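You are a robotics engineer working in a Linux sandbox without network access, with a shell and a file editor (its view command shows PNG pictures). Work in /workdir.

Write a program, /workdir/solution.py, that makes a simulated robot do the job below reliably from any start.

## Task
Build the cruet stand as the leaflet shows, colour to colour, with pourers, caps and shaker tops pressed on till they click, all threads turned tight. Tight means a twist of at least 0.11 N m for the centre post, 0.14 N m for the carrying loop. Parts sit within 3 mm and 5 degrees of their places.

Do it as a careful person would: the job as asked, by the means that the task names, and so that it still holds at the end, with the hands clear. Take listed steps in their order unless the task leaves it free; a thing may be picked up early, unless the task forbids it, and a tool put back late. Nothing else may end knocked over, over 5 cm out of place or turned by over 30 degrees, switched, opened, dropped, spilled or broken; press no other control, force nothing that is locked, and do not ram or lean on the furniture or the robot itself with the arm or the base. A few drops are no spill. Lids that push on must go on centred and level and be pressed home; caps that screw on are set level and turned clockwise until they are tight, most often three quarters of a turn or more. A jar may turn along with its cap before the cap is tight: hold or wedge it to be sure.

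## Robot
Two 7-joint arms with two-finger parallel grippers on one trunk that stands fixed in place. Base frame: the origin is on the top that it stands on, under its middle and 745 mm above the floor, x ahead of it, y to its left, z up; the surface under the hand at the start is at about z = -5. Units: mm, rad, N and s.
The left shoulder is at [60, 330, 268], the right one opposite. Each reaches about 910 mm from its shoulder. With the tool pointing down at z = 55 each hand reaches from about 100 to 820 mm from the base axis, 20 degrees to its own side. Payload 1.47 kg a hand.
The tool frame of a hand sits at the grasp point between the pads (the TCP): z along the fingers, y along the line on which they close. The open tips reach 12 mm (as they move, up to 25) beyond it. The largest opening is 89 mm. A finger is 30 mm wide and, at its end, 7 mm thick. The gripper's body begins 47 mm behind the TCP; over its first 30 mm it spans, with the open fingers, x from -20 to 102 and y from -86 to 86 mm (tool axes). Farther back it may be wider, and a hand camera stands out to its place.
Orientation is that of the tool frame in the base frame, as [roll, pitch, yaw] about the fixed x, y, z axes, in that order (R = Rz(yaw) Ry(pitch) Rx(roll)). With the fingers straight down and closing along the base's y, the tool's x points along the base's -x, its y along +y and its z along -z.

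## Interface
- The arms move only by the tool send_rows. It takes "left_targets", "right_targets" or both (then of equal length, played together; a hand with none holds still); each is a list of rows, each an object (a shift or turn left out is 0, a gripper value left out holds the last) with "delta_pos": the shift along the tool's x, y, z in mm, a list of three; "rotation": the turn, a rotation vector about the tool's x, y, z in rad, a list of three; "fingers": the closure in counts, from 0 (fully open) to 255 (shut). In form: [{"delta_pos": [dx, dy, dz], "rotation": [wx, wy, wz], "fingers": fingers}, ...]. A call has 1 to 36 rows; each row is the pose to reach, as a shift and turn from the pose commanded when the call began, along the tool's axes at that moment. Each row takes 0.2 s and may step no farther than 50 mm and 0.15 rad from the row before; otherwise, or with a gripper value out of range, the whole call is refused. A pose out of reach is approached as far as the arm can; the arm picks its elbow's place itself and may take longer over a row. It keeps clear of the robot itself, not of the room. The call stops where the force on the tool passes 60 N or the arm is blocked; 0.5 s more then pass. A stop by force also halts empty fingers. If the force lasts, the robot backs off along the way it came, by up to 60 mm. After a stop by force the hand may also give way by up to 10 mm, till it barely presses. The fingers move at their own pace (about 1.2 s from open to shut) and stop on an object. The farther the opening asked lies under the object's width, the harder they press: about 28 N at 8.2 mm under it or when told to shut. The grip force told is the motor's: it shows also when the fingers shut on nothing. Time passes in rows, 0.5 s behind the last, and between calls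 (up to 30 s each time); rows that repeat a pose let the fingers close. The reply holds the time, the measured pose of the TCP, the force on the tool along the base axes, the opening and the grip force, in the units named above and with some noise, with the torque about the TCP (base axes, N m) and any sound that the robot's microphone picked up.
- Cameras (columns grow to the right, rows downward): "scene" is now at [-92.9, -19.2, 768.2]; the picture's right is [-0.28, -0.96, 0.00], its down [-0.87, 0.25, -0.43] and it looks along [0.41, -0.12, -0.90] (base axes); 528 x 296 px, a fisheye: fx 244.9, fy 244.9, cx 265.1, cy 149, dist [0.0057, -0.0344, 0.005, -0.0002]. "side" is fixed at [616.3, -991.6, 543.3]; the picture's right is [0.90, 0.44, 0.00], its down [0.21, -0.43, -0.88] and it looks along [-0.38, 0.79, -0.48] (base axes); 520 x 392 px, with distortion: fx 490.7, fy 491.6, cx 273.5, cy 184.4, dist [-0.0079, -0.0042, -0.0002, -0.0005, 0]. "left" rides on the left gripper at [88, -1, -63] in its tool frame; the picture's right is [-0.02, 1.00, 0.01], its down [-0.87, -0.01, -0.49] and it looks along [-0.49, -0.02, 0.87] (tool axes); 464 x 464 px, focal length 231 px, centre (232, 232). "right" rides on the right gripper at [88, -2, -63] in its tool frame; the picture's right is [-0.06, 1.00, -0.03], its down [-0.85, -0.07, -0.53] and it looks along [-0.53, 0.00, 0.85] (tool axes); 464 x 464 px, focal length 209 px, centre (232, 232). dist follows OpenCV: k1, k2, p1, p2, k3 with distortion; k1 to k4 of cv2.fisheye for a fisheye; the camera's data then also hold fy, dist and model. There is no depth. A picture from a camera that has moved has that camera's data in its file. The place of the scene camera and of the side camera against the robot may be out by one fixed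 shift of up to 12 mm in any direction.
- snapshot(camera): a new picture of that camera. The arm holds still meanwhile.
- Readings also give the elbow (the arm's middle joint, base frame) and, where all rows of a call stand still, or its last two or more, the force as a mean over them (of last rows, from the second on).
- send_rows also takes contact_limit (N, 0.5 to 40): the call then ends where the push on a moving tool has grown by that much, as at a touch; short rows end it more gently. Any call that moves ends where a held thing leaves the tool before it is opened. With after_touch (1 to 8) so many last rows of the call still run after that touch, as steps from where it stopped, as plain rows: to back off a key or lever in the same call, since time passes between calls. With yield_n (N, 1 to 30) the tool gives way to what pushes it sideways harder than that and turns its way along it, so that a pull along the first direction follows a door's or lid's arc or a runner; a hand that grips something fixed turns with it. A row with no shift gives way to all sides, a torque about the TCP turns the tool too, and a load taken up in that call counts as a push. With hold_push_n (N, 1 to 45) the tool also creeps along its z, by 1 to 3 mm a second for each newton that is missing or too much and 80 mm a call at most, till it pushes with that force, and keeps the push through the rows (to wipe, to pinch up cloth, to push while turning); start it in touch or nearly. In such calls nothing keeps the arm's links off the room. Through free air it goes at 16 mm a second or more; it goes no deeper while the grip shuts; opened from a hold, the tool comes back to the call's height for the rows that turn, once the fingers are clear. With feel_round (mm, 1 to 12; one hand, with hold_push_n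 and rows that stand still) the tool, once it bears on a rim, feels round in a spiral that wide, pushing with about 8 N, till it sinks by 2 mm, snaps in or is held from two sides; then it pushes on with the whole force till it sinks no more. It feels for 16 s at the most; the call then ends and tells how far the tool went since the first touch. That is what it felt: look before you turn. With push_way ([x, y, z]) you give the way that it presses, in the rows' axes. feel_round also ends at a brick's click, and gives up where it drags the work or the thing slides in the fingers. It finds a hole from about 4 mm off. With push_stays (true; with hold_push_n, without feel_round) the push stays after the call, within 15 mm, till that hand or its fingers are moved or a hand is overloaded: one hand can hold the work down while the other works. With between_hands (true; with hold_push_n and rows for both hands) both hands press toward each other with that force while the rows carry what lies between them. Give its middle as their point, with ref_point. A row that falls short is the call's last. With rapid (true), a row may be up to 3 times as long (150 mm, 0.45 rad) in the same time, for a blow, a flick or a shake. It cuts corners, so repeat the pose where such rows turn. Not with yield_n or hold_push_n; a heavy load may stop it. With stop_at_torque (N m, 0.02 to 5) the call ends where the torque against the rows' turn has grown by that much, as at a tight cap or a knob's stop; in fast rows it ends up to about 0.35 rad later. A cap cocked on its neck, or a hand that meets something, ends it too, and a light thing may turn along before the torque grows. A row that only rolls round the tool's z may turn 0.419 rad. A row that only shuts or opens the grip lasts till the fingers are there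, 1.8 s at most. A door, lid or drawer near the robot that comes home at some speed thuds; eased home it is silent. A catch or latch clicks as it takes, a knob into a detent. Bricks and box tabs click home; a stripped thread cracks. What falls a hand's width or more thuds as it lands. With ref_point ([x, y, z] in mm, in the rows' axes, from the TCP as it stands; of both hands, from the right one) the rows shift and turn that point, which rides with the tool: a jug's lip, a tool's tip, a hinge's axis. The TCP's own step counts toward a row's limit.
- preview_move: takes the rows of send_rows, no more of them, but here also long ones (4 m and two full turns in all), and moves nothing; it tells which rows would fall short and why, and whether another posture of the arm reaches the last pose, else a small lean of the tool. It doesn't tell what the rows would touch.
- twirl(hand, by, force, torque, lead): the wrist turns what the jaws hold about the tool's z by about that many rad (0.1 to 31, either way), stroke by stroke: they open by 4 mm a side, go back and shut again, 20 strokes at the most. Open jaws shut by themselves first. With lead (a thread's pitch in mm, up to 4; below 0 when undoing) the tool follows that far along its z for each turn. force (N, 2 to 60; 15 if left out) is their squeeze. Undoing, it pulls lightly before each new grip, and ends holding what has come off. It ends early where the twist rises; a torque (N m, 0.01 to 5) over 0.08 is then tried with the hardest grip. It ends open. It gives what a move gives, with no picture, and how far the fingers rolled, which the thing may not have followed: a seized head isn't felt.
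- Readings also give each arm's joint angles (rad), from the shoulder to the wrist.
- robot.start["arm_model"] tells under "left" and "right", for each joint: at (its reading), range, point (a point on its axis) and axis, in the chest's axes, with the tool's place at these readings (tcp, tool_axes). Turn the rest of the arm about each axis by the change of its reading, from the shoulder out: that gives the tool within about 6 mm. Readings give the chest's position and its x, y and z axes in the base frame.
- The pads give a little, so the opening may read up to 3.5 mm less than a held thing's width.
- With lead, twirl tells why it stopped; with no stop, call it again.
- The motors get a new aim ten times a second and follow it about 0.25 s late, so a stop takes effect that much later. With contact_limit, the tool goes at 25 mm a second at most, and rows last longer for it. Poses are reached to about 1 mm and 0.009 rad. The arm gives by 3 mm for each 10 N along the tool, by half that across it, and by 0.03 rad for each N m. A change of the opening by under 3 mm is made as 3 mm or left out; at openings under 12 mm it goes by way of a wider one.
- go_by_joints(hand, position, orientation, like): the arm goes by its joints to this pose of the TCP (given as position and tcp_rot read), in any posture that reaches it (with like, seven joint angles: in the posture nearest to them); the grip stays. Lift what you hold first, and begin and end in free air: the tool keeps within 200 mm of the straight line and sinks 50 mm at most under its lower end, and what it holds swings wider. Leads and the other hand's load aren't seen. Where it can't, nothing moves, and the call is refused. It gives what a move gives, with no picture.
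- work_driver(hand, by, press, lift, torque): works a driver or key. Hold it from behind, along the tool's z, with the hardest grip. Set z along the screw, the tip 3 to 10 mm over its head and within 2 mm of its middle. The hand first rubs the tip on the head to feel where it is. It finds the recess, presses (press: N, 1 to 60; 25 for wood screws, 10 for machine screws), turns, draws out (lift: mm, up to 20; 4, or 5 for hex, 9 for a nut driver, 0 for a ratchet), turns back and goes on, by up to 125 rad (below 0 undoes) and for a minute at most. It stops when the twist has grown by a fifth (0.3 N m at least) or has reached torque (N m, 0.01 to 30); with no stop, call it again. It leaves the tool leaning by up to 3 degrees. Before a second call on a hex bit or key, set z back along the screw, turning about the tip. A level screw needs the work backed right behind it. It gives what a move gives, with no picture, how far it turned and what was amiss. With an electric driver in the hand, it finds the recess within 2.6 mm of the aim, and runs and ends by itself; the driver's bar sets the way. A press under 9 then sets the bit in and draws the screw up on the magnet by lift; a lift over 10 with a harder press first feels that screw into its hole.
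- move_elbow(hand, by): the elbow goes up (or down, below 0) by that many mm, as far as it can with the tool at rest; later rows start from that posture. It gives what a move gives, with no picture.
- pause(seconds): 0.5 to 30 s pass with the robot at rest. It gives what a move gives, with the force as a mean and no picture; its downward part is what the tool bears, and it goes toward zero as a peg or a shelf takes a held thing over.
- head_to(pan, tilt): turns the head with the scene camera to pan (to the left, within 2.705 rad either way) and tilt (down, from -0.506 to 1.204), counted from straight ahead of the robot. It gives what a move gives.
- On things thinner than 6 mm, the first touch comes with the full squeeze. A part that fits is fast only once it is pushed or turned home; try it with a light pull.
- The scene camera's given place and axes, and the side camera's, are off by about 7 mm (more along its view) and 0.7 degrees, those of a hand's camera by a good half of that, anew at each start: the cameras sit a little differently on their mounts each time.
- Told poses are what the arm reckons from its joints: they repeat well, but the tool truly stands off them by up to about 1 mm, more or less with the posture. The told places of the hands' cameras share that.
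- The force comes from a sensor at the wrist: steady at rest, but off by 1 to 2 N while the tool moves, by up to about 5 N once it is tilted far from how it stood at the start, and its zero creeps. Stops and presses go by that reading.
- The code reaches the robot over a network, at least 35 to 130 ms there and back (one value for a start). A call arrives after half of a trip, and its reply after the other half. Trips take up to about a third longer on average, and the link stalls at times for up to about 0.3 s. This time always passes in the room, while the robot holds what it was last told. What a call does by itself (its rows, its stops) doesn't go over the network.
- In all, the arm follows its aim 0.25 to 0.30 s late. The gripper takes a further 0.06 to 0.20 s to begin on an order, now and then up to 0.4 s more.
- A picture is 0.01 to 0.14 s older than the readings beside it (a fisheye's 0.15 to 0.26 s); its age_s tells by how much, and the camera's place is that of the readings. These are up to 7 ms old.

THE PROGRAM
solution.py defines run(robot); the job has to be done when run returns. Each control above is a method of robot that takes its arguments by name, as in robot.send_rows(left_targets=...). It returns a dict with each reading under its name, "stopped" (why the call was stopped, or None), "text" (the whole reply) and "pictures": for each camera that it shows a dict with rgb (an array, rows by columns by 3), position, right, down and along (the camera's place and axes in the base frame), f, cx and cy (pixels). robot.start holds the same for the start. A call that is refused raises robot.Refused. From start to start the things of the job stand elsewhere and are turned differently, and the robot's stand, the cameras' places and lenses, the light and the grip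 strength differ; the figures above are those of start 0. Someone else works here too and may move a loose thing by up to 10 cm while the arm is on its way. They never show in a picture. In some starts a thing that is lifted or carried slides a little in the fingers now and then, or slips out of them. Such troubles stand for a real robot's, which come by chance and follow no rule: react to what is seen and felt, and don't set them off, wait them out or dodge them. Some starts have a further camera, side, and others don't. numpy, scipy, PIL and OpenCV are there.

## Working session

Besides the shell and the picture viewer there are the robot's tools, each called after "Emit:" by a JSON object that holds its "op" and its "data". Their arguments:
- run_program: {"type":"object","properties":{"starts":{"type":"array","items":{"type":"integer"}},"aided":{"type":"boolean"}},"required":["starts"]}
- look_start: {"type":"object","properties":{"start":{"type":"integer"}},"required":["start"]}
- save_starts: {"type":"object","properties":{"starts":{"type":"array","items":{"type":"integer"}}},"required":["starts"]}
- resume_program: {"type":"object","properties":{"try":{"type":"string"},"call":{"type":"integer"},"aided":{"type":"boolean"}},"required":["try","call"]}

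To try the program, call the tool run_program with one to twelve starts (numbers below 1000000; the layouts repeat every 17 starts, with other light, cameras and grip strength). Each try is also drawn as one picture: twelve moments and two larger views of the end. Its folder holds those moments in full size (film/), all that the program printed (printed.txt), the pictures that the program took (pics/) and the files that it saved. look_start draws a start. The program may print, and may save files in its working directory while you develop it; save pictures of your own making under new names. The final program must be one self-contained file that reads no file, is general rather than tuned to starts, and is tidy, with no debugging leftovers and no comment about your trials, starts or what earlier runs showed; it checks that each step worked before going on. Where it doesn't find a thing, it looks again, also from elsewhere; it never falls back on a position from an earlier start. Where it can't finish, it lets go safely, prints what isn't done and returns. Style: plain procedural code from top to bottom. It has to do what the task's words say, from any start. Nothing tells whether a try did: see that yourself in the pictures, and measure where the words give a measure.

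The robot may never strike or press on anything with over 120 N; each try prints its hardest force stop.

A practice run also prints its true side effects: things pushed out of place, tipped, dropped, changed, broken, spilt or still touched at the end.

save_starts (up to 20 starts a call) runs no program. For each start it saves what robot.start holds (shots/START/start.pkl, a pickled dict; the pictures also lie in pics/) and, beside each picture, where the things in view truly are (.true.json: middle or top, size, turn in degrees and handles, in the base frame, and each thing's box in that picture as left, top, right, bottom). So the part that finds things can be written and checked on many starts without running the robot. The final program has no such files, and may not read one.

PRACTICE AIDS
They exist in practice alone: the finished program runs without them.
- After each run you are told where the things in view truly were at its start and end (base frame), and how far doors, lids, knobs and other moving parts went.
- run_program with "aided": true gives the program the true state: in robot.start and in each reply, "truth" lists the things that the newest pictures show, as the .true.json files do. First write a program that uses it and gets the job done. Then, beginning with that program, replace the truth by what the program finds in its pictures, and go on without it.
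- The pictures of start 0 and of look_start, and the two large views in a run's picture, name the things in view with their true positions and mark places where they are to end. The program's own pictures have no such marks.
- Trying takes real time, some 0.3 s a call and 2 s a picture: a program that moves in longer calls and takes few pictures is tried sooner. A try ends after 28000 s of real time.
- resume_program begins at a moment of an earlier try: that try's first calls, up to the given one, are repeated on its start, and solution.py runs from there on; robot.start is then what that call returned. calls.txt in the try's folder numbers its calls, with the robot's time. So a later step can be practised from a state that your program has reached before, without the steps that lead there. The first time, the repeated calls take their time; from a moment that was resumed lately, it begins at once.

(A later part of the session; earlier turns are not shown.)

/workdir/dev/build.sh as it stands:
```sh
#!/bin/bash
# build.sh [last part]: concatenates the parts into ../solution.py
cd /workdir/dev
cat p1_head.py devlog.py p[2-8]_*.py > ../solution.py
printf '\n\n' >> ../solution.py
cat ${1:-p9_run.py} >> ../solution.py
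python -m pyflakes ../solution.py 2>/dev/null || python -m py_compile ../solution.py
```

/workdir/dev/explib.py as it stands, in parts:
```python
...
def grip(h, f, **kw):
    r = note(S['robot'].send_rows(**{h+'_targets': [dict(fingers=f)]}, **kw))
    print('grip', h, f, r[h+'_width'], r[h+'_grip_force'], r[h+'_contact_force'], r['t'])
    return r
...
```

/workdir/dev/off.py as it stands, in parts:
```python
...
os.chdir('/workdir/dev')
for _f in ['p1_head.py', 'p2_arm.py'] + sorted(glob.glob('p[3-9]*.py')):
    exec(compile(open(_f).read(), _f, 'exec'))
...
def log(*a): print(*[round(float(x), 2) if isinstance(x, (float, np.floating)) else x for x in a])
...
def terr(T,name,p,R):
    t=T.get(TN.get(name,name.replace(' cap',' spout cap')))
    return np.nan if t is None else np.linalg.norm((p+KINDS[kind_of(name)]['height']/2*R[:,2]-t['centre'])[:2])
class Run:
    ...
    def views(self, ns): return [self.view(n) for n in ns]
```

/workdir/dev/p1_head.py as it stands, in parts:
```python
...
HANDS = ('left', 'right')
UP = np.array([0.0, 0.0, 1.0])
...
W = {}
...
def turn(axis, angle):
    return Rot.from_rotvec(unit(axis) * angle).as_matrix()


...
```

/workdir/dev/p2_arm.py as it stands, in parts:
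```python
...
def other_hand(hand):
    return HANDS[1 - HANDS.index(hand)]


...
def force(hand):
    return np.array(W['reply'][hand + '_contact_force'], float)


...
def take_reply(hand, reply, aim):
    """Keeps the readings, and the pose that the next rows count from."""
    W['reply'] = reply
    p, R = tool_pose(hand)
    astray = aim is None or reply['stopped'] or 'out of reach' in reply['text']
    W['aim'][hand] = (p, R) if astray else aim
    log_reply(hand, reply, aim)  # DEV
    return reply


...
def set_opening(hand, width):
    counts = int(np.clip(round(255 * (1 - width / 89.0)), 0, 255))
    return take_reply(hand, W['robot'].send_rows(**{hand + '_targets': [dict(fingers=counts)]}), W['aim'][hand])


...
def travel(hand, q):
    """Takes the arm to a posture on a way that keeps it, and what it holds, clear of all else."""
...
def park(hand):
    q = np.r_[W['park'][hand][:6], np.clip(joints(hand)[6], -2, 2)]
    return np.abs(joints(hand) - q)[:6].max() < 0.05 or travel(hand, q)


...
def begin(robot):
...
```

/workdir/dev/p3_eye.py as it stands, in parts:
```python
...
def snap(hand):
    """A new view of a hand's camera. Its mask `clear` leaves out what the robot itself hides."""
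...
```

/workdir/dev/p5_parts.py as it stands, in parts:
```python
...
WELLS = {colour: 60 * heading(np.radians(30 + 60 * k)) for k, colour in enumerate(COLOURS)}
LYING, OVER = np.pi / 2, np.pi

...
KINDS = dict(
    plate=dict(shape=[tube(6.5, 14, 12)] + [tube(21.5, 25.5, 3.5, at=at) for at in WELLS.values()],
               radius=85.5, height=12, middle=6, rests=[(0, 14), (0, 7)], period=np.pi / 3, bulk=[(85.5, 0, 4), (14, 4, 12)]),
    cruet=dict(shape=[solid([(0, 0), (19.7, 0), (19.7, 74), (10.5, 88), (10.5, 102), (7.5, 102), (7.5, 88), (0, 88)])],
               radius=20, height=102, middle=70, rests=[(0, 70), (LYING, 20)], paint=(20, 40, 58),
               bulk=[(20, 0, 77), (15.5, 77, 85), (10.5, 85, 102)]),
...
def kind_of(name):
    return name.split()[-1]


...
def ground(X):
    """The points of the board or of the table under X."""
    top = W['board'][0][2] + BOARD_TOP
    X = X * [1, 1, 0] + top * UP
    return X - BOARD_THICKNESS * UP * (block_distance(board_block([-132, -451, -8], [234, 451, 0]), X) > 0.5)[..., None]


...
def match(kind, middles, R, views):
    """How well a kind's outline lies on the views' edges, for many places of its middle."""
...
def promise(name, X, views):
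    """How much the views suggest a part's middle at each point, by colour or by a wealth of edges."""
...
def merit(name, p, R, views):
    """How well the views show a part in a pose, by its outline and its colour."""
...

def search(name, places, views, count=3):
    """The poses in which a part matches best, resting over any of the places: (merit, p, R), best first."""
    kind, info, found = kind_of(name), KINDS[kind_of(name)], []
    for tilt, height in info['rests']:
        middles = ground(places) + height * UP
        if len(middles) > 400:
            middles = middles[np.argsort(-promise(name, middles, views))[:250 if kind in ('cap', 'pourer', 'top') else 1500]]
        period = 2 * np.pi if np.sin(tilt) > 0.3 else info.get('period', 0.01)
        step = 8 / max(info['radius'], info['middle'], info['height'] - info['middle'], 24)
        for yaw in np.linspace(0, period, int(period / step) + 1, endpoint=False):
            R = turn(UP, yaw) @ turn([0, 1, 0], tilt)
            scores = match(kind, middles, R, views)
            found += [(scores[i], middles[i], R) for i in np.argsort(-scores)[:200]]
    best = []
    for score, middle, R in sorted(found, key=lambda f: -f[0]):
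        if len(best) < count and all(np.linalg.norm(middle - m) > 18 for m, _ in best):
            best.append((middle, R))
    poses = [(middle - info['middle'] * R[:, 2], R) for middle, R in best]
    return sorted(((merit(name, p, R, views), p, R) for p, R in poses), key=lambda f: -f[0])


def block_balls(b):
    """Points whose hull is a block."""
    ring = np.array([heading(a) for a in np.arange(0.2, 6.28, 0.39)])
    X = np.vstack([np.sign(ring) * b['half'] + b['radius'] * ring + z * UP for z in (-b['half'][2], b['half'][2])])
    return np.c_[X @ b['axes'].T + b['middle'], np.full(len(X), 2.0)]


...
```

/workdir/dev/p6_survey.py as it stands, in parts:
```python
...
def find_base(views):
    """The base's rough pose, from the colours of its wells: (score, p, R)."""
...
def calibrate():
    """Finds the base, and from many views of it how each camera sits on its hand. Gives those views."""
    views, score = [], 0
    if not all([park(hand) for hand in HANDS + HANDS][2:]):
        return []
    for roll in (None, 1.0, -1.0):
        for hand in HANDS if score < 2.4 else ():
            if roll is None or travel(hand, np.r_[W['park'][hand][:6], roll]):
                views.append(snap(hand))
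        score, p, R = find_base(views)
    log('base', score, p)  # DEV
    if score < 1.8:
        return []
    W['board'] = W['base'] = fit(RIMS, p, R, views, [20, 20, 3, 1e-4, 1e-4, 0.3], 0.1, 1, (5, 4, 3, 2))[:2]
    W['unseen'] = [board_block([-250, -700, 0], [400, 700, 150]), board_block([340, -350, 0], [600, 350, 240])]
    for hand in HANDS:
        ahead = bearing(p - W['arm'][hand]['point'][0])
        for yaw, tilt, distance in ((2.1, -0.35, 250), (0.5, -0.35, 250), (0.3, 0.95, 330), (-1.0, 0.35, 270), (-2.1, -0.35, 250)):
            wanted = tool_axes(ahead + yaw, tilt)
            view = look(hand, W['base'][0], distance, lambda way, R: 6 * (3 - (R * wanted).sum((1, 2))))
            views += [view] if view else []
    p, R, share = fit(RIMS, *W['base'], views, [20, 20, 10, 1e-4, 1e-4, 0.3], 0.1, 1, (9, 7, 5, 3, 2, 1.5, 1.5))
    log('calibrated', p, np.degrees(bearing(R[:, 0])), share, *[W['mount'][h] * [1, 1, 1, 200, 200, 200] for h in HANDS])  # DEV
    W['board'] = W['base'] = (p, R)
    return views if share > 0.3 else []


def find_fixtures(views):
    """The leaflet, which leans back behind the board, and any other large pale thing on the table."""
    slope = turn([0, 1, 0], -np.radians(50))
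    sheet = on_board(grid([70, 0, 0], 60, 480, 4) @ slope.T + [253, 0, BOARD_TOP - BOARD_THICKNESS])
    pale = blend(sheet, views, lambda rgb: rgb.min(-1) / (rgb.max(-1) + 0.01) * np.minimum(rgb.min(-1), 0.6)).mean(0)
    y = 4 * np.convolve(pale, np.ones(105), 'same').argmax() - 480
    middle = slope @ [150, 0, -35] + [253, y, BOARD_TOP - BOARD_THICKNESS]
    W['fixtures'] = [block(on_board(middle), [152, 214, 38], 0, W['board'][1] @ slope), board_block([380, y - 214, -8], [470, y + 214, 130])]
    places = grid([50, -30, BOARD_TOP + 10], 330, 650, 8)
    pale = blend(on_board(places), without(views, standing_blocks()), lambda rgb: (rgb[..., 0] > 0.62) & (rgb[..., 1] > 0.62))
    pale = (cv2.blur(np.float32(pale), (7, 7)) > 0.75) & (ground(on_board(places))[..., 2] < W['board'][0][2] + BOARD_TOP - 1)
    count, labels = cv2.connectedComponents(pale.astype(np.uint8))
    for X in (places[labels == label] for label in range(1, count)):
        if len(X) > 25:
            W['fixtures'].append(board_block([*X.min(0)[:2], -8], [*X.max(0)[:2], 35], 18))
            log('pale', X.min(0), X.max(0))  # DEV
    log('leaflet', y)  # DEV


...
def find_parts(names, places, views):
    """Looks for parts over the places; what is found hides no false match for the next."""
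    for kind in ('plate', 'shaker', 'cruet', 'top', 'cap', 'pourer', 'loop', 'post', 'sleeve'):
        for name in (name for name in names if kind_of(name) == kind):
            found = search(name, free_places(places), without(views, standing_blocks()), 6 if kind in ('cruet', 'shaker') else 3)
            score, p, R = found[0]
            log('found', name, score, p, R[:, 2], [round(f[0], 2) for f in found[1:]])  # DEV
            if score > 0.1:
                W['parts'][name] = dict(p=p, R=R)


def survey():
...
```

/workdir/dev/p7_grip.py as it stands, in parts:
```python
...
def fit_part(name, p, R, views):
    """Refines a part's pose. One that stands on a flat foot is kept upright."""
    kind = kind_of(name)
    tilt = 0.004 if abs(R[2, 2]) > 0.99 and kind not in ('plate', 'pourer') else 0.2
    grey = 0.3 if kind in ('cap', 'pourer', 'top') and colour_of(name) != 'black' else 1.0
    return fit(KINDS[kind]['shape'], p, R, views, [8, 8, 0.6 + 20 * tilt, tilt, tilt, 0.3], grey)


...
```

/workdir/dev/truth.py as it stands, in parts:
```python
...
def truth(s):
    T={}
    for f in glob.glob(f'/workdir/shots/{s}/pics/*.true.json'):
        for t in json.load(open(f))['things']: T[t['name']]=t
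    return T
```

```bash
cd /workdir/dev
python - <<'E'
import re
s=open('p5_parts.py').read()
a=s.index("def search("); b=s.index("def block_balls")
s=s[:a]+'''def best_poses(name, middles, axes, views, count):
    """The distinct poses, of all with these middles and axes, in which a part matches best: (merit, p, R)."""
    kind, best = kind_of(name), []
    scores = np.array([match(kind, middles, R, views) for R in axes])
    while len(best) < count and scores.max() > -1:
        k, i = np.unravel_index(scores.argmax(), scores.shape)
        p = middles[i] - KINDS[kind]['middle'] * axes[k][:, 2]
        best.append((merit(name, p, axes[k], views), p, axes[k]))
        scores[:, np.linalg.norm(middles - middles[i], axis=1) < 18] = -1
    return best


def search(name, places, views, count=3):
    """The poses in which a part matches best, resting over any of the places: (merit, p, R), best first."""
    kind, info, found = kind_of(name), KINDS[kind_of(name)], []
    for tilt, height in info['rests']:
        middles = ground(places) + height * UP
        if len(middles) > 400:
            middles = middles[np.argsort(-promise(name, middles, views))[:250 if kind in SMALL else 1500]]
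        period = 2 * np.pi if np.sin(tilt) > 0.3 else info.get('period', 0.01)
        step = 8 / max(info['radius'], info['middle'], info['height'] - info['middle'], 24)
        axes = [turn(UP, yaw) @ turn([0, 1, 0], tilt) for yaw in np.linspace(0, period, int(period / step) + 1, endpoint=False)]
        found = sorted(found + best_poses(name, middles, axes, views, count), key=lambda f: -f[0])
        if info['height'] > 50 and found[0][0] > 0.38:
            break
    return found[:count]


'''+s[b:]
s=s.replace("('cap', 'pourer', 'top')","SMALL").replace("in ('cruet', 'shaker')","in BOTTLES")
s=s.replace("LYING, OVER =","BOTTLES, SMALL = ('cruet', 'shaker'), ('pourer', 'cap', 'top')\nLYING, OVER =")
open('p5_parts.py','w').write(s)
s=open('p6_survey.py').read()
s=s.replace("(rgb[..., 0] > 0.62) & (rgb[..., 1] > 0.62)","(rgb[..., 1] > 0.58) & (rgb[..., 0] > 0.92 * rgb[..., 1])").replace("in ('cruet', 'shaker')","in BOTTLES")
s=s.replace('''    if not all([park(hand) for hand in HANDS + HANDS][2:]):
        return []
    for roll in (None, 1.0, -1.0):
        for hand in HANDS if score < 2.4 else ():
            if roll is None or travel(hand, np.r_[W['park'][hand][:6], roll]):
                views.append(snap(hand))
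        score, p, R = find_base(views)
''','''    for roll in (1.5, 0.0, -1.5):
        for hand, inward in zip(HANDS, (-roll, roll)) if score < 2.4 else ():
            q = np.r_[W['park'][hand][:6], inward]
            if travel(hand, q) or park(other_hand(hand)) and travel(hand, q):
                views.append(snap(hand))
                score, p, R = find_base(views)
''')
open('p6_survey.py','w').write(s)
s=open('p7_grip.py').read()
s=s.replace("in ('cap', 'pourer', 'top') and","in SMALL and")
open('p7_grip.py','w').write(s)
s=open('p2_arm.py').read()
s=s.replace("""    astray = aim is None or reply['stopped'] or 'out of reach' in reply['text']
""","""    astray = aim is None or reply['stopped'] or np.linalg.norm(p - aim[0]) > 2.2 + 0.5 * np.linalg.norm(force(hand))
""")
open('p2_arm.py','w').write(s)
E
cat > e6.py <<'E'
def run(robot):
    begin(robot)
    survey()
    snap('left')
    for hand in HANDS: park(hand)
    for hand in HANDS: set_opening(hand, 0)
E
./build.sh e6.py
```

```text
(no output)
```

Emit:
{"op": "run_program", "data": {"starts": [2,4,6,9,16,37]}}

```text
start 2: the program ran to its end; ended at 95 s after 48 calls; force stops 0; side effects: none; picture: runs/014_start2/film.png
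truly, at the start (base frame, mm): ring plate middle [539.0, 369.0, 18.0], turned -57.0 degrees; wooden sleeve middle [524.0, 188.0, 48.0], turned -24.0 degrees; soy cruet middle [477.0, -72.0, 55.0], turned -93.0 degrees; vinegar cruet middle [391.0, -158.0, 55.0], turned 145.0 degrees; chilli cruet middle [347.0, -254.0, 55.0], turned 11.0 degrees; sesame cruet middle [412.0, 512.0, 55.0], turned -6.0 degrees; pepper shaker middle [552.0, 497.0, 43.0], turned 133.0 degrees; spice shaker middle [508.0, -267.0, 43.0], turned -30.0 degrees; centre post middle [440.0, 283.0, 75.0], turned -24.0 degrees; carrying loop middle [518.0, 102.0, 13.0], turned -20.0 degrees; black pourer middle [198.0, -150.0, 16.0], turned -8.0 degrees; black spout cap middle [239.0, -14.0, 13.0], turned 30.0 degrees; blue pourer middle [200.0, 372.0, 8.0], turned 134.0 degrees; blue spout cap middle [127.0, -99.0, 5.0], turned 162.0 degrees; red pourer middle [259.0, -197.0, 17.0], turned -22.0 degrees; red spout cap middle [155.0, 450.0, 5.0], turned 163.0 degrees
truly, at the end (base frame, mm): ring plate middle [539.0, 369.0, 18.0], turned -57.0 degrees; wooden sleeve middle [524.0, 188.0, 48.0], turned -24.0 degrees; soy cruet middle [477.0, -72.0, 55.0], turned -93.0 degrees; vinegar cruet middle [391.0, -158.0, 55.0], turned 145.0 degrees; chilli cruet middle [347.0, -254.0, 55.0], turned 11.0 degrees; sesame cruet middle [412.0, 512.0, 55.0], turned -6.0 degrees; pepper shaker middle [552.0, 497.0, 43.0], turned 133.0 degrees; spice shaker middle [508.0, -267.0, 43.0], turned -30.0 degrees; centre post middle [440.0, 283.0, 75.0], turned -24.0 degrees; carrying loop middle [518.0, 102.0, 13.0], turned -20.0 degrees; black pourer middle [198.0, -150.0, 16.0], turned -8.0 degrees; black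 spout cap middle [239.0, -14.0, 13.0], turned 30.0 degrees; blue pourer middle [200.0, 372.0, 8.0], turned 134.0 degrees; blue spout cap middle [127.0, -99.0, 5.0], turned 162.0 degrees; red pourer middle [259.0, -197.0, 17.0], turned -22.0 degrees; red spout cap middle [155.0, 450.0, 5.0], turned 163.0 degrees

start 4: the program ran to its end; ended at 96 s after 47 calls; force stops 0; side effects: none; picture: runs/014_start4/film.png
truly, at the start (base frame, mm): ring plate middle [505.0, 198.0, 13.0], turned -100.0 degrees; wooden sleeve middle [512.0, -247.0, 47.0], turned 76.0 degrees; soy cruet middle [519.0, -426.0, 54.0], turned 120.0 degrees; vinegar cruet middle [370.0, 258.0, 54.0], turned -82.0 degrees; chilli cruet middle [319.0, 117.0, 54.0], turned 40.0 degrees; sesame cruet middle [521.0, -606.0, 54.0], turned -12.0 degrees; pepper shaker middle [520.0, -324.0, 42.0], turned 175.0 degrees; spice shaker middle [445.0, -602.0, 42.0], turned -179.0 degrees; centre post middle [379.0, -24.0, 74.0], turned -117.0 degrees; carrying loop middle [493.0, -126.0, 12.0], turned 34.0 degrees; black pourer middle [133.0, -470.0, 7.0], turned 131.0 degrees; black spout cap middle [95.0, 111.0, 4.0], turned -32.0 degrees; blue pourer middle [146.0, -46.0, 7.0], turned 101.0 degrees; blue spout cap middle [195.0, -578.0, 12.0], turned 101.0 degrees; red pourer middle [205.0, -526.0, 15.0], turned 61.0 degrees; red spout cap middle [88.0, 225.0, 4.0], turned -96.0 degrees
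truly, at the end (base frame, mm): ring plate middle [505.0, 198.0, 13.0], turned -100.0 degrees; wooden sleeve middle [512.0, -247.0, 47.0], turned 76.0 degrees; soy cruet middle [519.0, -426.0, 54.0], turned 120.0 degrees; vinegar cruet middle [370.0, 258.0, 54.0], turned -82.0 degrees; chilli cruet middle [319.0, 117.0, 54.0], turned 40.0 degrees; sesame cruet middle [521.0, -606.0, 54.0], turned -12.0 degrees; pepper shaker middle [520.0, -324.0, 42.0], turned 175.0 degrees; spice shaker middle [445.0, -602.0, 42.0], turned -179.0 degrees; centre post middle [379.0, -24.0, 74.0], turned -117.0 degrees; carrying loop middle [493.0, -126.0, 12.0], turned 34.0 degrees; black pourer middle [133.0, -470.0, 7.0], turned 131.0 degrees; black spout cap middle [95.0, 111.0, 4.0], turned -32.0 degrees; blue pourer middle [146.0, -46.0, 7.0], turned 101.0 degrees; blue spout cap middle [195.0, -578.0, 12.0], turned 101.0 degrees; red pourer middle [205.0, -526.0, 15.0], turned 61.0 degrees; red spout cap middle [88.0, 225.0, 4.0], turned -96.0 degrees

start 6: the program ran to its end; ended at 89 s after 47 calls; force stops 0; side effects: none; picture: runs/014_start6/film.png
truly, at the start (base frame, mm): ring plate middle [462.0, 124.0, 16.0], turned 65.0 degrees; wooden sleeve middle [460.0, -274.0, 47.0], turned -74.0 degrees; soy cruet middle [479.0, -551.0, 53.0], turned -125.0 degrees; vinegar cruet middle [328.0, -394.0, 53.0], turned -117.0 degrees; chilli cruet middle [498.0, -384.0, 53.0], turned -54.0 degrees; sesame cruet middle [423.0, -312.0, 53.0], turned 159.0 degrees; pepper shaker middle [345.0, 305.0, 41.0], turned 2.0 degrees; spice shaker middle [418.0, 245.0, 41.0], turned -36.0 degrees; centre post middle [378.0, -20.0, 74.0], turned -65.0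 degrees; carrying loop middle [518.0, -130.0, 11.0], turned -14.0 degrees; black pourer middle [279.0, -516.0, 15.0], turned -127.0 degrees; blue pourer middle [279.0, 41.0, 15.0], turned 142.0 degrees; blue spout cap middle [147.0, -412.0, 4.0], turned -70.0 degrees; red pourer middle [258.0, 98.0, 15.0], turned -65.0 degrees; red spout cap middle [267.0, 233.0, 12.0], turned -36.0 degrees; yellow pourer middle [266.0, -442.0, 15.0], turned 78.0 degrees
truly, at the end (base frame, mm): ring plate middle [462.0, 124.0, 16.0], turned 65.0 degrees; wooden sleeve middle [460.0, -274.0, 47.0], turned -74.0 degrees; soy cruet middle [479.0, -551.0, 53.0], turned -125.0 degrees; vinegar cruet middle [328.0, -394.0, 53.0], turned -117.0 degrees; chilli cruet middle [498.0, -384.0, 53.0], turned -54.0 degrees; sesame cruet middle [423.0, -312.0, 53.0], turned 159.0 degrees; pepper shaker middle [345.0, 305.0, 41.0], turned 2.0 degrees; spice shaker middle [418.0, 245.0, 41.0], turned -36.0 degrees; centre post middle [378.0, -20.0, 74.0], turned -65.0 degrees; carrying loop middle [518.0, -130.0, 11.0], turned -14.0 degrees; black pourer middle [279.0, -516.0, 15.0], turned -127.0 degrees; black spout cap middle [199.0, 233.0, 12.0], turned 4.0 degrees; blue pourer middle [279.0, 41.0, 15.0], turned 142.0 degrees; blue spout cap middle [147.0, -412.0, 4.0], turned -70.0 degrees; red pourer middle [258.0, 98.0, 15.0], turned -65.0 degrees; red spout cap middle [267.0, 233.0, 12.0], turned -36.0 degrees

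start 9: the program ran to its end; ended at 92 s after 47 calls; force stops 0; side effects: none; picture: runs/014_start9/film.png
truly, at the start (base frame, mm): ring plate middle [425.0, 105.0, 19.0], turned -53.0 degrees; wooden sleeve middle [334.0, -311.0, 50.0], turned 48.0 degrees; soy cruet middle [414.0, -572.0, 56.0], turned -60.0 degrees; vinegar cruet middle [374.0, -416.0, 56.0], turned -46.0 degrees; chilli cruet middle [297.0, -336.0, 56.0], turned -118.0 degrees; sesame cruet middle [351.0, 223.0, 56.0], turned -142.0 degrees; pepper shaker middle [248.0, -545.0, 44.0], turned 88.0 degrees; spice shaker middle [414.0, 280.0, 44.0], turned -19.0 degrees; centre post middle [365.0, -7.0, 76.0], turned 9.0 degrees; carrying loop middle [395.0, -307.0, 14.0], turned -166.0 degrees; black pourer middle [121.0, -567.0, 17.0], turned -92.0 degrees; black spout cap middle [253.0, 264.0, 14.0], turned -176.0 degrees; blue pourer middle [124.0, -94.0, 9.0], turned 117.0 degrees; blue spout cap middle [144.0, -448.0, 14.0], turned -34.0 degrees; red pourer middle [156.0, -401.0, 17.0], turned 142.0 degrees; red spout cap middle [187.0, 283.0, 14.0], turned 69.0 degrees
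truly, at the end (base frame, mm): ring plate middle [425.0, 105.0, 19.0], turned -53.0 degrees; wooden sleeve middle [334.0, -311.0, 50.0], turned 48.0 degrees; soy cruet middle [414.0, -572.0, 56.0], turned -60.0 degrees; vinegar cruet middle [374.0, -416.0, 56.0], turned -46.0 degrees; chilli cruet middle [297.0, -336.0, 56.0], turned -118.0 degrees; sesame cruet middle [351.0, 223.0, 56.0], turned -142.0 degrees; pepper shaker middle [248.0, -545.0, 44.0], turned 88.0 degrees; spice shaker middle [414.0, 280.0, 44.0], turned -19.0 degrees; centre post middle [365.0, -7.0, 76.0], turned 9.0 degrees; carrying loop middle [395.0, -307.0, 14.0], turned -166.0 degrees; black pourer middle [121.0, -567.0, 17.0], turned -92.0 degrees; black spout cap middle [253.0, 264.0, 14.0], turned -176.0 degrees; blue pourer middle [124.0, -94.0, 9.0], turned 117.0 degrees; blue spout cap middle [144.0, -448.0, 14.0], turned -34.0 degrees; red pourer middle [156.0, -401.0, 17.0], turned 142.0 degrees; red spout cap middle [187.0, 283.0, 14.0], turned 69.0 degrees

start 16: the program ran to its end; ended at 94 s after 47 calls; force stops 0; side effects: none; picture: runs/014_start16/film.png
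truly, at the start (base frame, mm): ring plate middle [461.0, 69.0, 20.0], turned 46.0 degrees; wooden sleeve middle [311.0, -376.0, 51.0], turned 161.0 degrees; soy cruet middle [465.0, -487.0, 57.0], turned 105.0 degrees; vinegar cruet middle [315.0, -526.0, 57.0], turned -11.0 degrees; chilli cruet middle [354.0, 260.0, 57.0], turned 112.0 degrees; sesame cruet middle [317.0, 189.0, 57.0], turned 104.0 degrees; pepper shaker middle [440.0, -427.0, 45.0], turned -27.0 degrees; spice shaker middle [380.0, -485.0, 45.0], turned 44.0 degrees; centre post middle [344.0, -9.0, 78.0], turned 82.0 degrees; carrying loop middle [455.0, -220.0, 15.0], turned 63.0 degrees; black spout cap middle [165.0, 233.0, 7.0], turned 102.0 degrees; blue pourer middle [180.0, 51.0, 19.0], turned -97.0 degrees; blue spout cap middle [70.0, -571.0, 7.0], turned 97.0 degrees; red pourer middle [125.0, -522.0, 19.0], turned 140.0 degrees; red spout cap middle [246.0, -390.0, 16.0], turned -106.0 degrees; yellow pourer middle [121.0, 78.0, 11.0], turned 136.0 degrees
truly, at the end (base frame, mm): ring plate middle [461.0, 69.0, 20.0], turned 46.0 degrees; wooden sleeve middle [311.0, -376.0, 51.0], turned 161.0 degrees; soy cruet middle [465.0, -487.0, 57.0], turned 105.0 degrees; vinegar cruet middle [315.0, -526.0, 57.0], turned -11.0 degrees; chilli cruet middle [354.0, 260.0, 57.0], turned 112.0 degrees; sesame cruet middle [317.0, 189.0, 57.0], turned 104.0 degrees; pepper shaker middle [440.0, -427.0, 45.0], turned -27.0 degrees; spice shaker middle [380.0, -485.0, 45.0], turned 44.0 degrees; centre post middle [344.0, -9.0, 78.0], turned 82.0 degrees; carrying loop middle [455.0, -220.0, 15.0], turned 63.0 degrees; black pourer middle [184.0, -686.0, 10.0], turned 110.0 degrees; black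 spout cap middle [165.0, 233.0, 7.0], turned 102.0 degrees; blue pourer middle [180.0, 51.0, 19.0], turned -97.0 degrees; blue spout cap middle [70.0, -571.0, 7.0], turned 97.0 degrees; red pourer middle [125.0, -522.0, 19.0], turned 140.0 degrees; red spout cap middle [246.0, -390.0, 16.0], turned -106.0 degrees

start 37: the program ran to its end; ended at 83 s after 47 calls; force stops 0; side effects: none; picture: runs/014_start37/film.png
truly, at the start (base frame, mm): ring plate middle [474.0, 206.0, 13.0], turned 107.0 degrees; wooden sleeve middle [506.0, -308.0, 45.0], turned -116.0 degrees; soy cruet middle [474.0, -396.0, 52.0], turned 168.0 degrees; vinegar cruet middle [444.0, -317.0, 52.0], turned -55.0 degrees; chilli cruet middle [527.0, -450.0, 52.0], turned 155.0 degrees; sesame cruet middle [374.0, -480.0, 52.0], turned -166.0 degrees; pepper shaker middle [336.0, 268.0, 40.0], turned -106.0 degrees; spice shaker middle [332.0, 163.0, 40.0], turned 153.0 degrees; centre post middle [387.0, 6.0, 72.0], turned 39.0 degrees; carrying loop middle [530.0, -170.0, 10.0], turned -163.0 degrees; black pourer middle [173.0, -435.0, 5.0], turned -120.0 degrees; black spout cap middle [195.0, 214.0, 10.0], turned 28.0 degrees; blue pourer middle [150.0, 45.0, 5.0], turned 163.0 degrees; blue spout cap middle [82.0, -427.0, 2.0], turned 151.0 degrees; red pourer middle [263.0, -543.0, 13.0], turned -178.0 degrees; red spout cap middle [152.0, 310.0, 2.0], turned 178.0 degrees
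truly, at the end (base frame, mm): ring plate middle [474.0, 206.0, 13.0], turned 107.0 degrees; wooden sleeve middle [506.0, -308.0, 45.0], turned -116.0 degrees; soy cruet middle [474.0, -396.0, 52.0], turned 168.0 degrees; vinegar cruet middle [444.0, -317.0, 52.0], turned -55.0 degrees; chilli cruet middle [527.0, -450.0, 52.0], turned 155.0 degrees; sesame cruet middle [374.0, -480.0, 52.0], turned -166.0 degrees; pepper shaker middle [336.0, 268.0, 40.0], turned -106.0 degrees; spice shaker middle [332.0, 163.0, 40.0], turned 153.0 degrees; centre post middle [387.0, 6.0, 72.0], turned 39.0 degrees; carrying loop middle [530.0, -170.0, 10.0], turned -163.0 degrees; black pourer middle [173.0, -435.0, 5.0], turned -120.0 degrees; black spout cap middle [195.0, 214.0, 10.0], turned 28.0 degrees; blue pourer middle [150.0, 45.0, 5.0], turned 163.0 degrees; blue spout cap middle [82.0, -427.0, 2.0], turned 151.0 degrees; red pourer middle [263.0, -543.0, 13.0], turned -178.0 degrees; red spout cap middle [152.0, 310.0, 2.0], turned 178.0 degrees
```

```bash
cd /workdir/dev && cat truth.py; cat > s1.py <<'E'
from off import *
import re
for d in sorted(glob.glob('/workdir/runs/%s_*'%sys.argv[1])):
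    r=Run(d); T=truth(r.s); L=open(d+'/log.txt').read().split('\n')
    out=[]
    for l in L:
        if re.search('\] (base|calibrated|pale|no route|refused)',l): print('  ',l[:150])
        m=re.search(r'found ([a-z ]+) ([\d.-]+) \[(.*?)\] \[(.*?)\] \[(.*)\]',l)
        if m:
            name=m[1]; p=np.array(m[3].split(),float); a=np.array(m[4].split(),float); R=np.c_[a,a,a]
            e=terr(T,name,p,R); sec=re.findall(r'[\d.]+\)|$',m[5])[0].strip(')')
            out.append(f"{name[:3]}{name.split()[-1][:2]} {m[2][1:]}/{sec[1:]}"+(f" !{e:.0f}" if e>5 else ''))
    print(r.s, L[-3].split(' w ')[-1], L[-2].split(' w ')[-1], '|', ', '.join(out))
E
python s1.py 014
```

```text
import json,glob
def truth(s):
    T={}
    for f in glob.glob(f'/workdir/shots/{s}/pics/*.true.json'):
        for t in json.load(open(f))['things']: T[t['name']]=t
    return T
   [7.7 6] base 3.31 [ 276. -172.   18.]
   [41.0 33] calibrated [ 277.58 -172.37   22.66] -6.01 0.67 [ 5.54  1.89 -6.88  0.58 -2.76 -2.11] [ 0.36  0.48 -5.05 -0.42 -0.33 -0.17]
   [62.4 53] calibrated [ 277.61 -172.32   22.83] [ 3.76  2.38 -6.71  0.96 -1.5  -1.89] [ 1.05  0.37 -4.65 -0.52 -0.8  -0.56]
   [62.4 53] pale [ -94.  -614.    -6.6] [  18.  -550.    -6.6]
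16 0.0 23.0 0.0 21.4 | plapl .57/.5, gresh .57/.18, orash .46/.3, blacr .52/.2, blucr .46/.2, redcr .45/.2, yelcr .49/.08, greto .7/.03, orato .73/.2, blaca .48/.3, bluca .54/.35, redca .6/.35, yelca .56/.34, blapo .18/.17, blupo .39/.2, redpo .32/.12, yelpo .41/.17, loolo .44/.25, pospo .41/.18, slesl .72/.23
   [10.4 7] base 3.08 [352. 140.  18.]
   [43.7 34] calibrated [355.36 142.28  20.72] -6.75 0.7 [-4.8   1.48  2.08  0.13  0.28 -0.94] [-0.53  0.29 -3.26  0.46 -0.29 -0.31]
   [63.4 54] calibrated [355.38 142.24  20.76] [-3.35  1.33  2.22  0.04 -0.95 -0.51] [-1.39  0.42 -3.33  0.46  0.13  0.56]
2 0.0 21.5 0.0 20.8 | plapl .5/.42, gresh .45/.24, orash .6/.25, blacr .59/.21, blucr .49/.21, redcr .4/.21, yelcr .52/.06, greto .71/.12, orato .71/.23, blaca .63/.42, bluca .5/.35, redca .65/.37, yelca .55/.33, blapo .25/.19, blupo .34/.18, redpo .28/.11, yelpo .3/.15, loolo .45/.37, pospo .43/.18, slesl .79/.27
   [7.4 5] base 3.36 [ 336. -120.   18.]
   [38.1 31] calibrated [ 328.44 -120.23   18.04] 3.24 0.66 [ 0.83 -0.74  3.58  0.23 -0.21  1.01] [3.   1.53 0.92 0.55 1.17 1.37]
   [53.8 45] calibrated [ 328.47 -120.22   17.95] [ 1.64 -1.37  3.64 -0.2  -0.89  1.13] [3.   1.51 1.1  0.59 1.14 1.53]
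   [53.8 45] pale [ -54.  -606.    -6.6] [  42.  -542.    -6.6]
37 0.0 17.9 0.0 22.8 | plapl .5/.42, gresh .45/.23, orash .58/.19, blacr .47/.23, blucr .56/.24, redcr .59/.21, yelcr .51/.08, greto .64/.06, orato .69/.33, blaca .54/.41, bluca .43/.32, redca .62/.44, yelca .59/.35, blapo .32/.2, blupo .33/.23, redpo .39/.11, yelpo .39/.26, loolo .52/.46, pospo .49/.26, slesl .42/.28
   [7.7 6] base 3.33 [ 316. -160.   18.]
   [38.5 32] calibrated [ 315.72 -156.6    19.19] -0.96 0.7 [-3.09  1.62 -0.7   0.65  0.9  -0.17] [-1.41 -1.82 -2.41 -2.14 -0.16  0.27]
   [59.1 49] calibrated [ 315.71 -156.58   19.53] [-2.85  2.83 -1.21  1.33  0.81 -0.57] [-1.4  -1.61 -2.78 -2.18 -0.19  0.35]
   [59.1 50] pale [ -86.  -606.    -6.6] [  50.  -526.    -6.6]
4 0.0 19.9 0.0 20.8 | plapl .61/.54, gresh .23/.2, orash .51/.22, blacr .51/.22, blucr .49/.22, redcr .47/.22, yelcr .22/.09, greto .73/.07, orato .71/.24, blaca .58/.57, bluca .68/.63, redca .67/.36, yelca .58/.31, blapo .31/.24, blupo .39/.15, redpo .35/.21, yelpo .43/.15, loolo .4/.26, pospo .56/.35, slesl .65/.47
   [7.5 5] base 3.03 [ 320. -136.   18.]
   [37.9 31] calibrated [ 322.73 -140.49   20.09] 0.12 0.6 [ 4.65  0.29  2.64  0.52 -0.2  -1.06] [-4.48 -3.   -8.52 -0.41 -0.14  2.65]
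   [57.2 50] calibrated [ 322.89 -140.37   19.82] [ 4.98 -0.85  3.   -0.22 -0.65 -0.6 ] [-3.69 -3.07 -8.11 -0.32 -0.61  1.97]
6 0.0 22.7 0.0 22.0 | plapl .53/.44, gresh .52/.2, orash .49/.22, blacr .58/.21, blucr .53/.21, redcr .48/.22, yelcr .55/.07, greto .7/.02, orato .68/.17, blaca .44/.34, bluca .53/.35, redca .47/.29, yelca .58/.36, blapo .34/.23, blupo .33/.2, redpo .32/.18, yelpo .39/.2, loolo .43/.33, pospo .41/.18, slesl .73/.35
   [7.5 5] base 3.39 [ 284. -144.   18.]
   [38.3 32] calibrated [ 286.17 -146.13   21.  ] -4.04 0.69 [ 1.81 -0.23  9.81  1.23 -1.22 -0.75] [-2.88  1.79 -5.11  0.18 -0.25  0.18]
   [59.5 51] calibrated [ 286.16 -146.22   21.26] [ 0.66  0.25 10.31  1.64 -0.46 -0.22] [-2.53  2.12 -5.85  0.12 -0.31 -0.42]
   [59.5 52] pale [ -86.  -622.    -6.6] [  -6.  -566.    -6.6]
9 0.0 22.0 0.0 21.0 | plapl .56/.46, gresh .48/.21, orash .52/.3, blacr .7/.23, blucr .57/.18, redcr .45/.17, yelcr .42/.11, greto .69/.11, orato .68/.22, blaca .72/.36, bluca .47/.33, redca .55/.36, yelca .52/.36, blapo .27/.25 !10, blupo .39/.2, redpo .28/.12, yelpo .4/.23, loolo .52/.39, pospo .48/.22, slesl .66/.36/workdir/dev/s1.py:7: SyntaxWarning: invalid escape sequence '\]'
  if re.search('\] (base|calibrated|pale|no route|refused)',l): print('  ',l[:150])
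```

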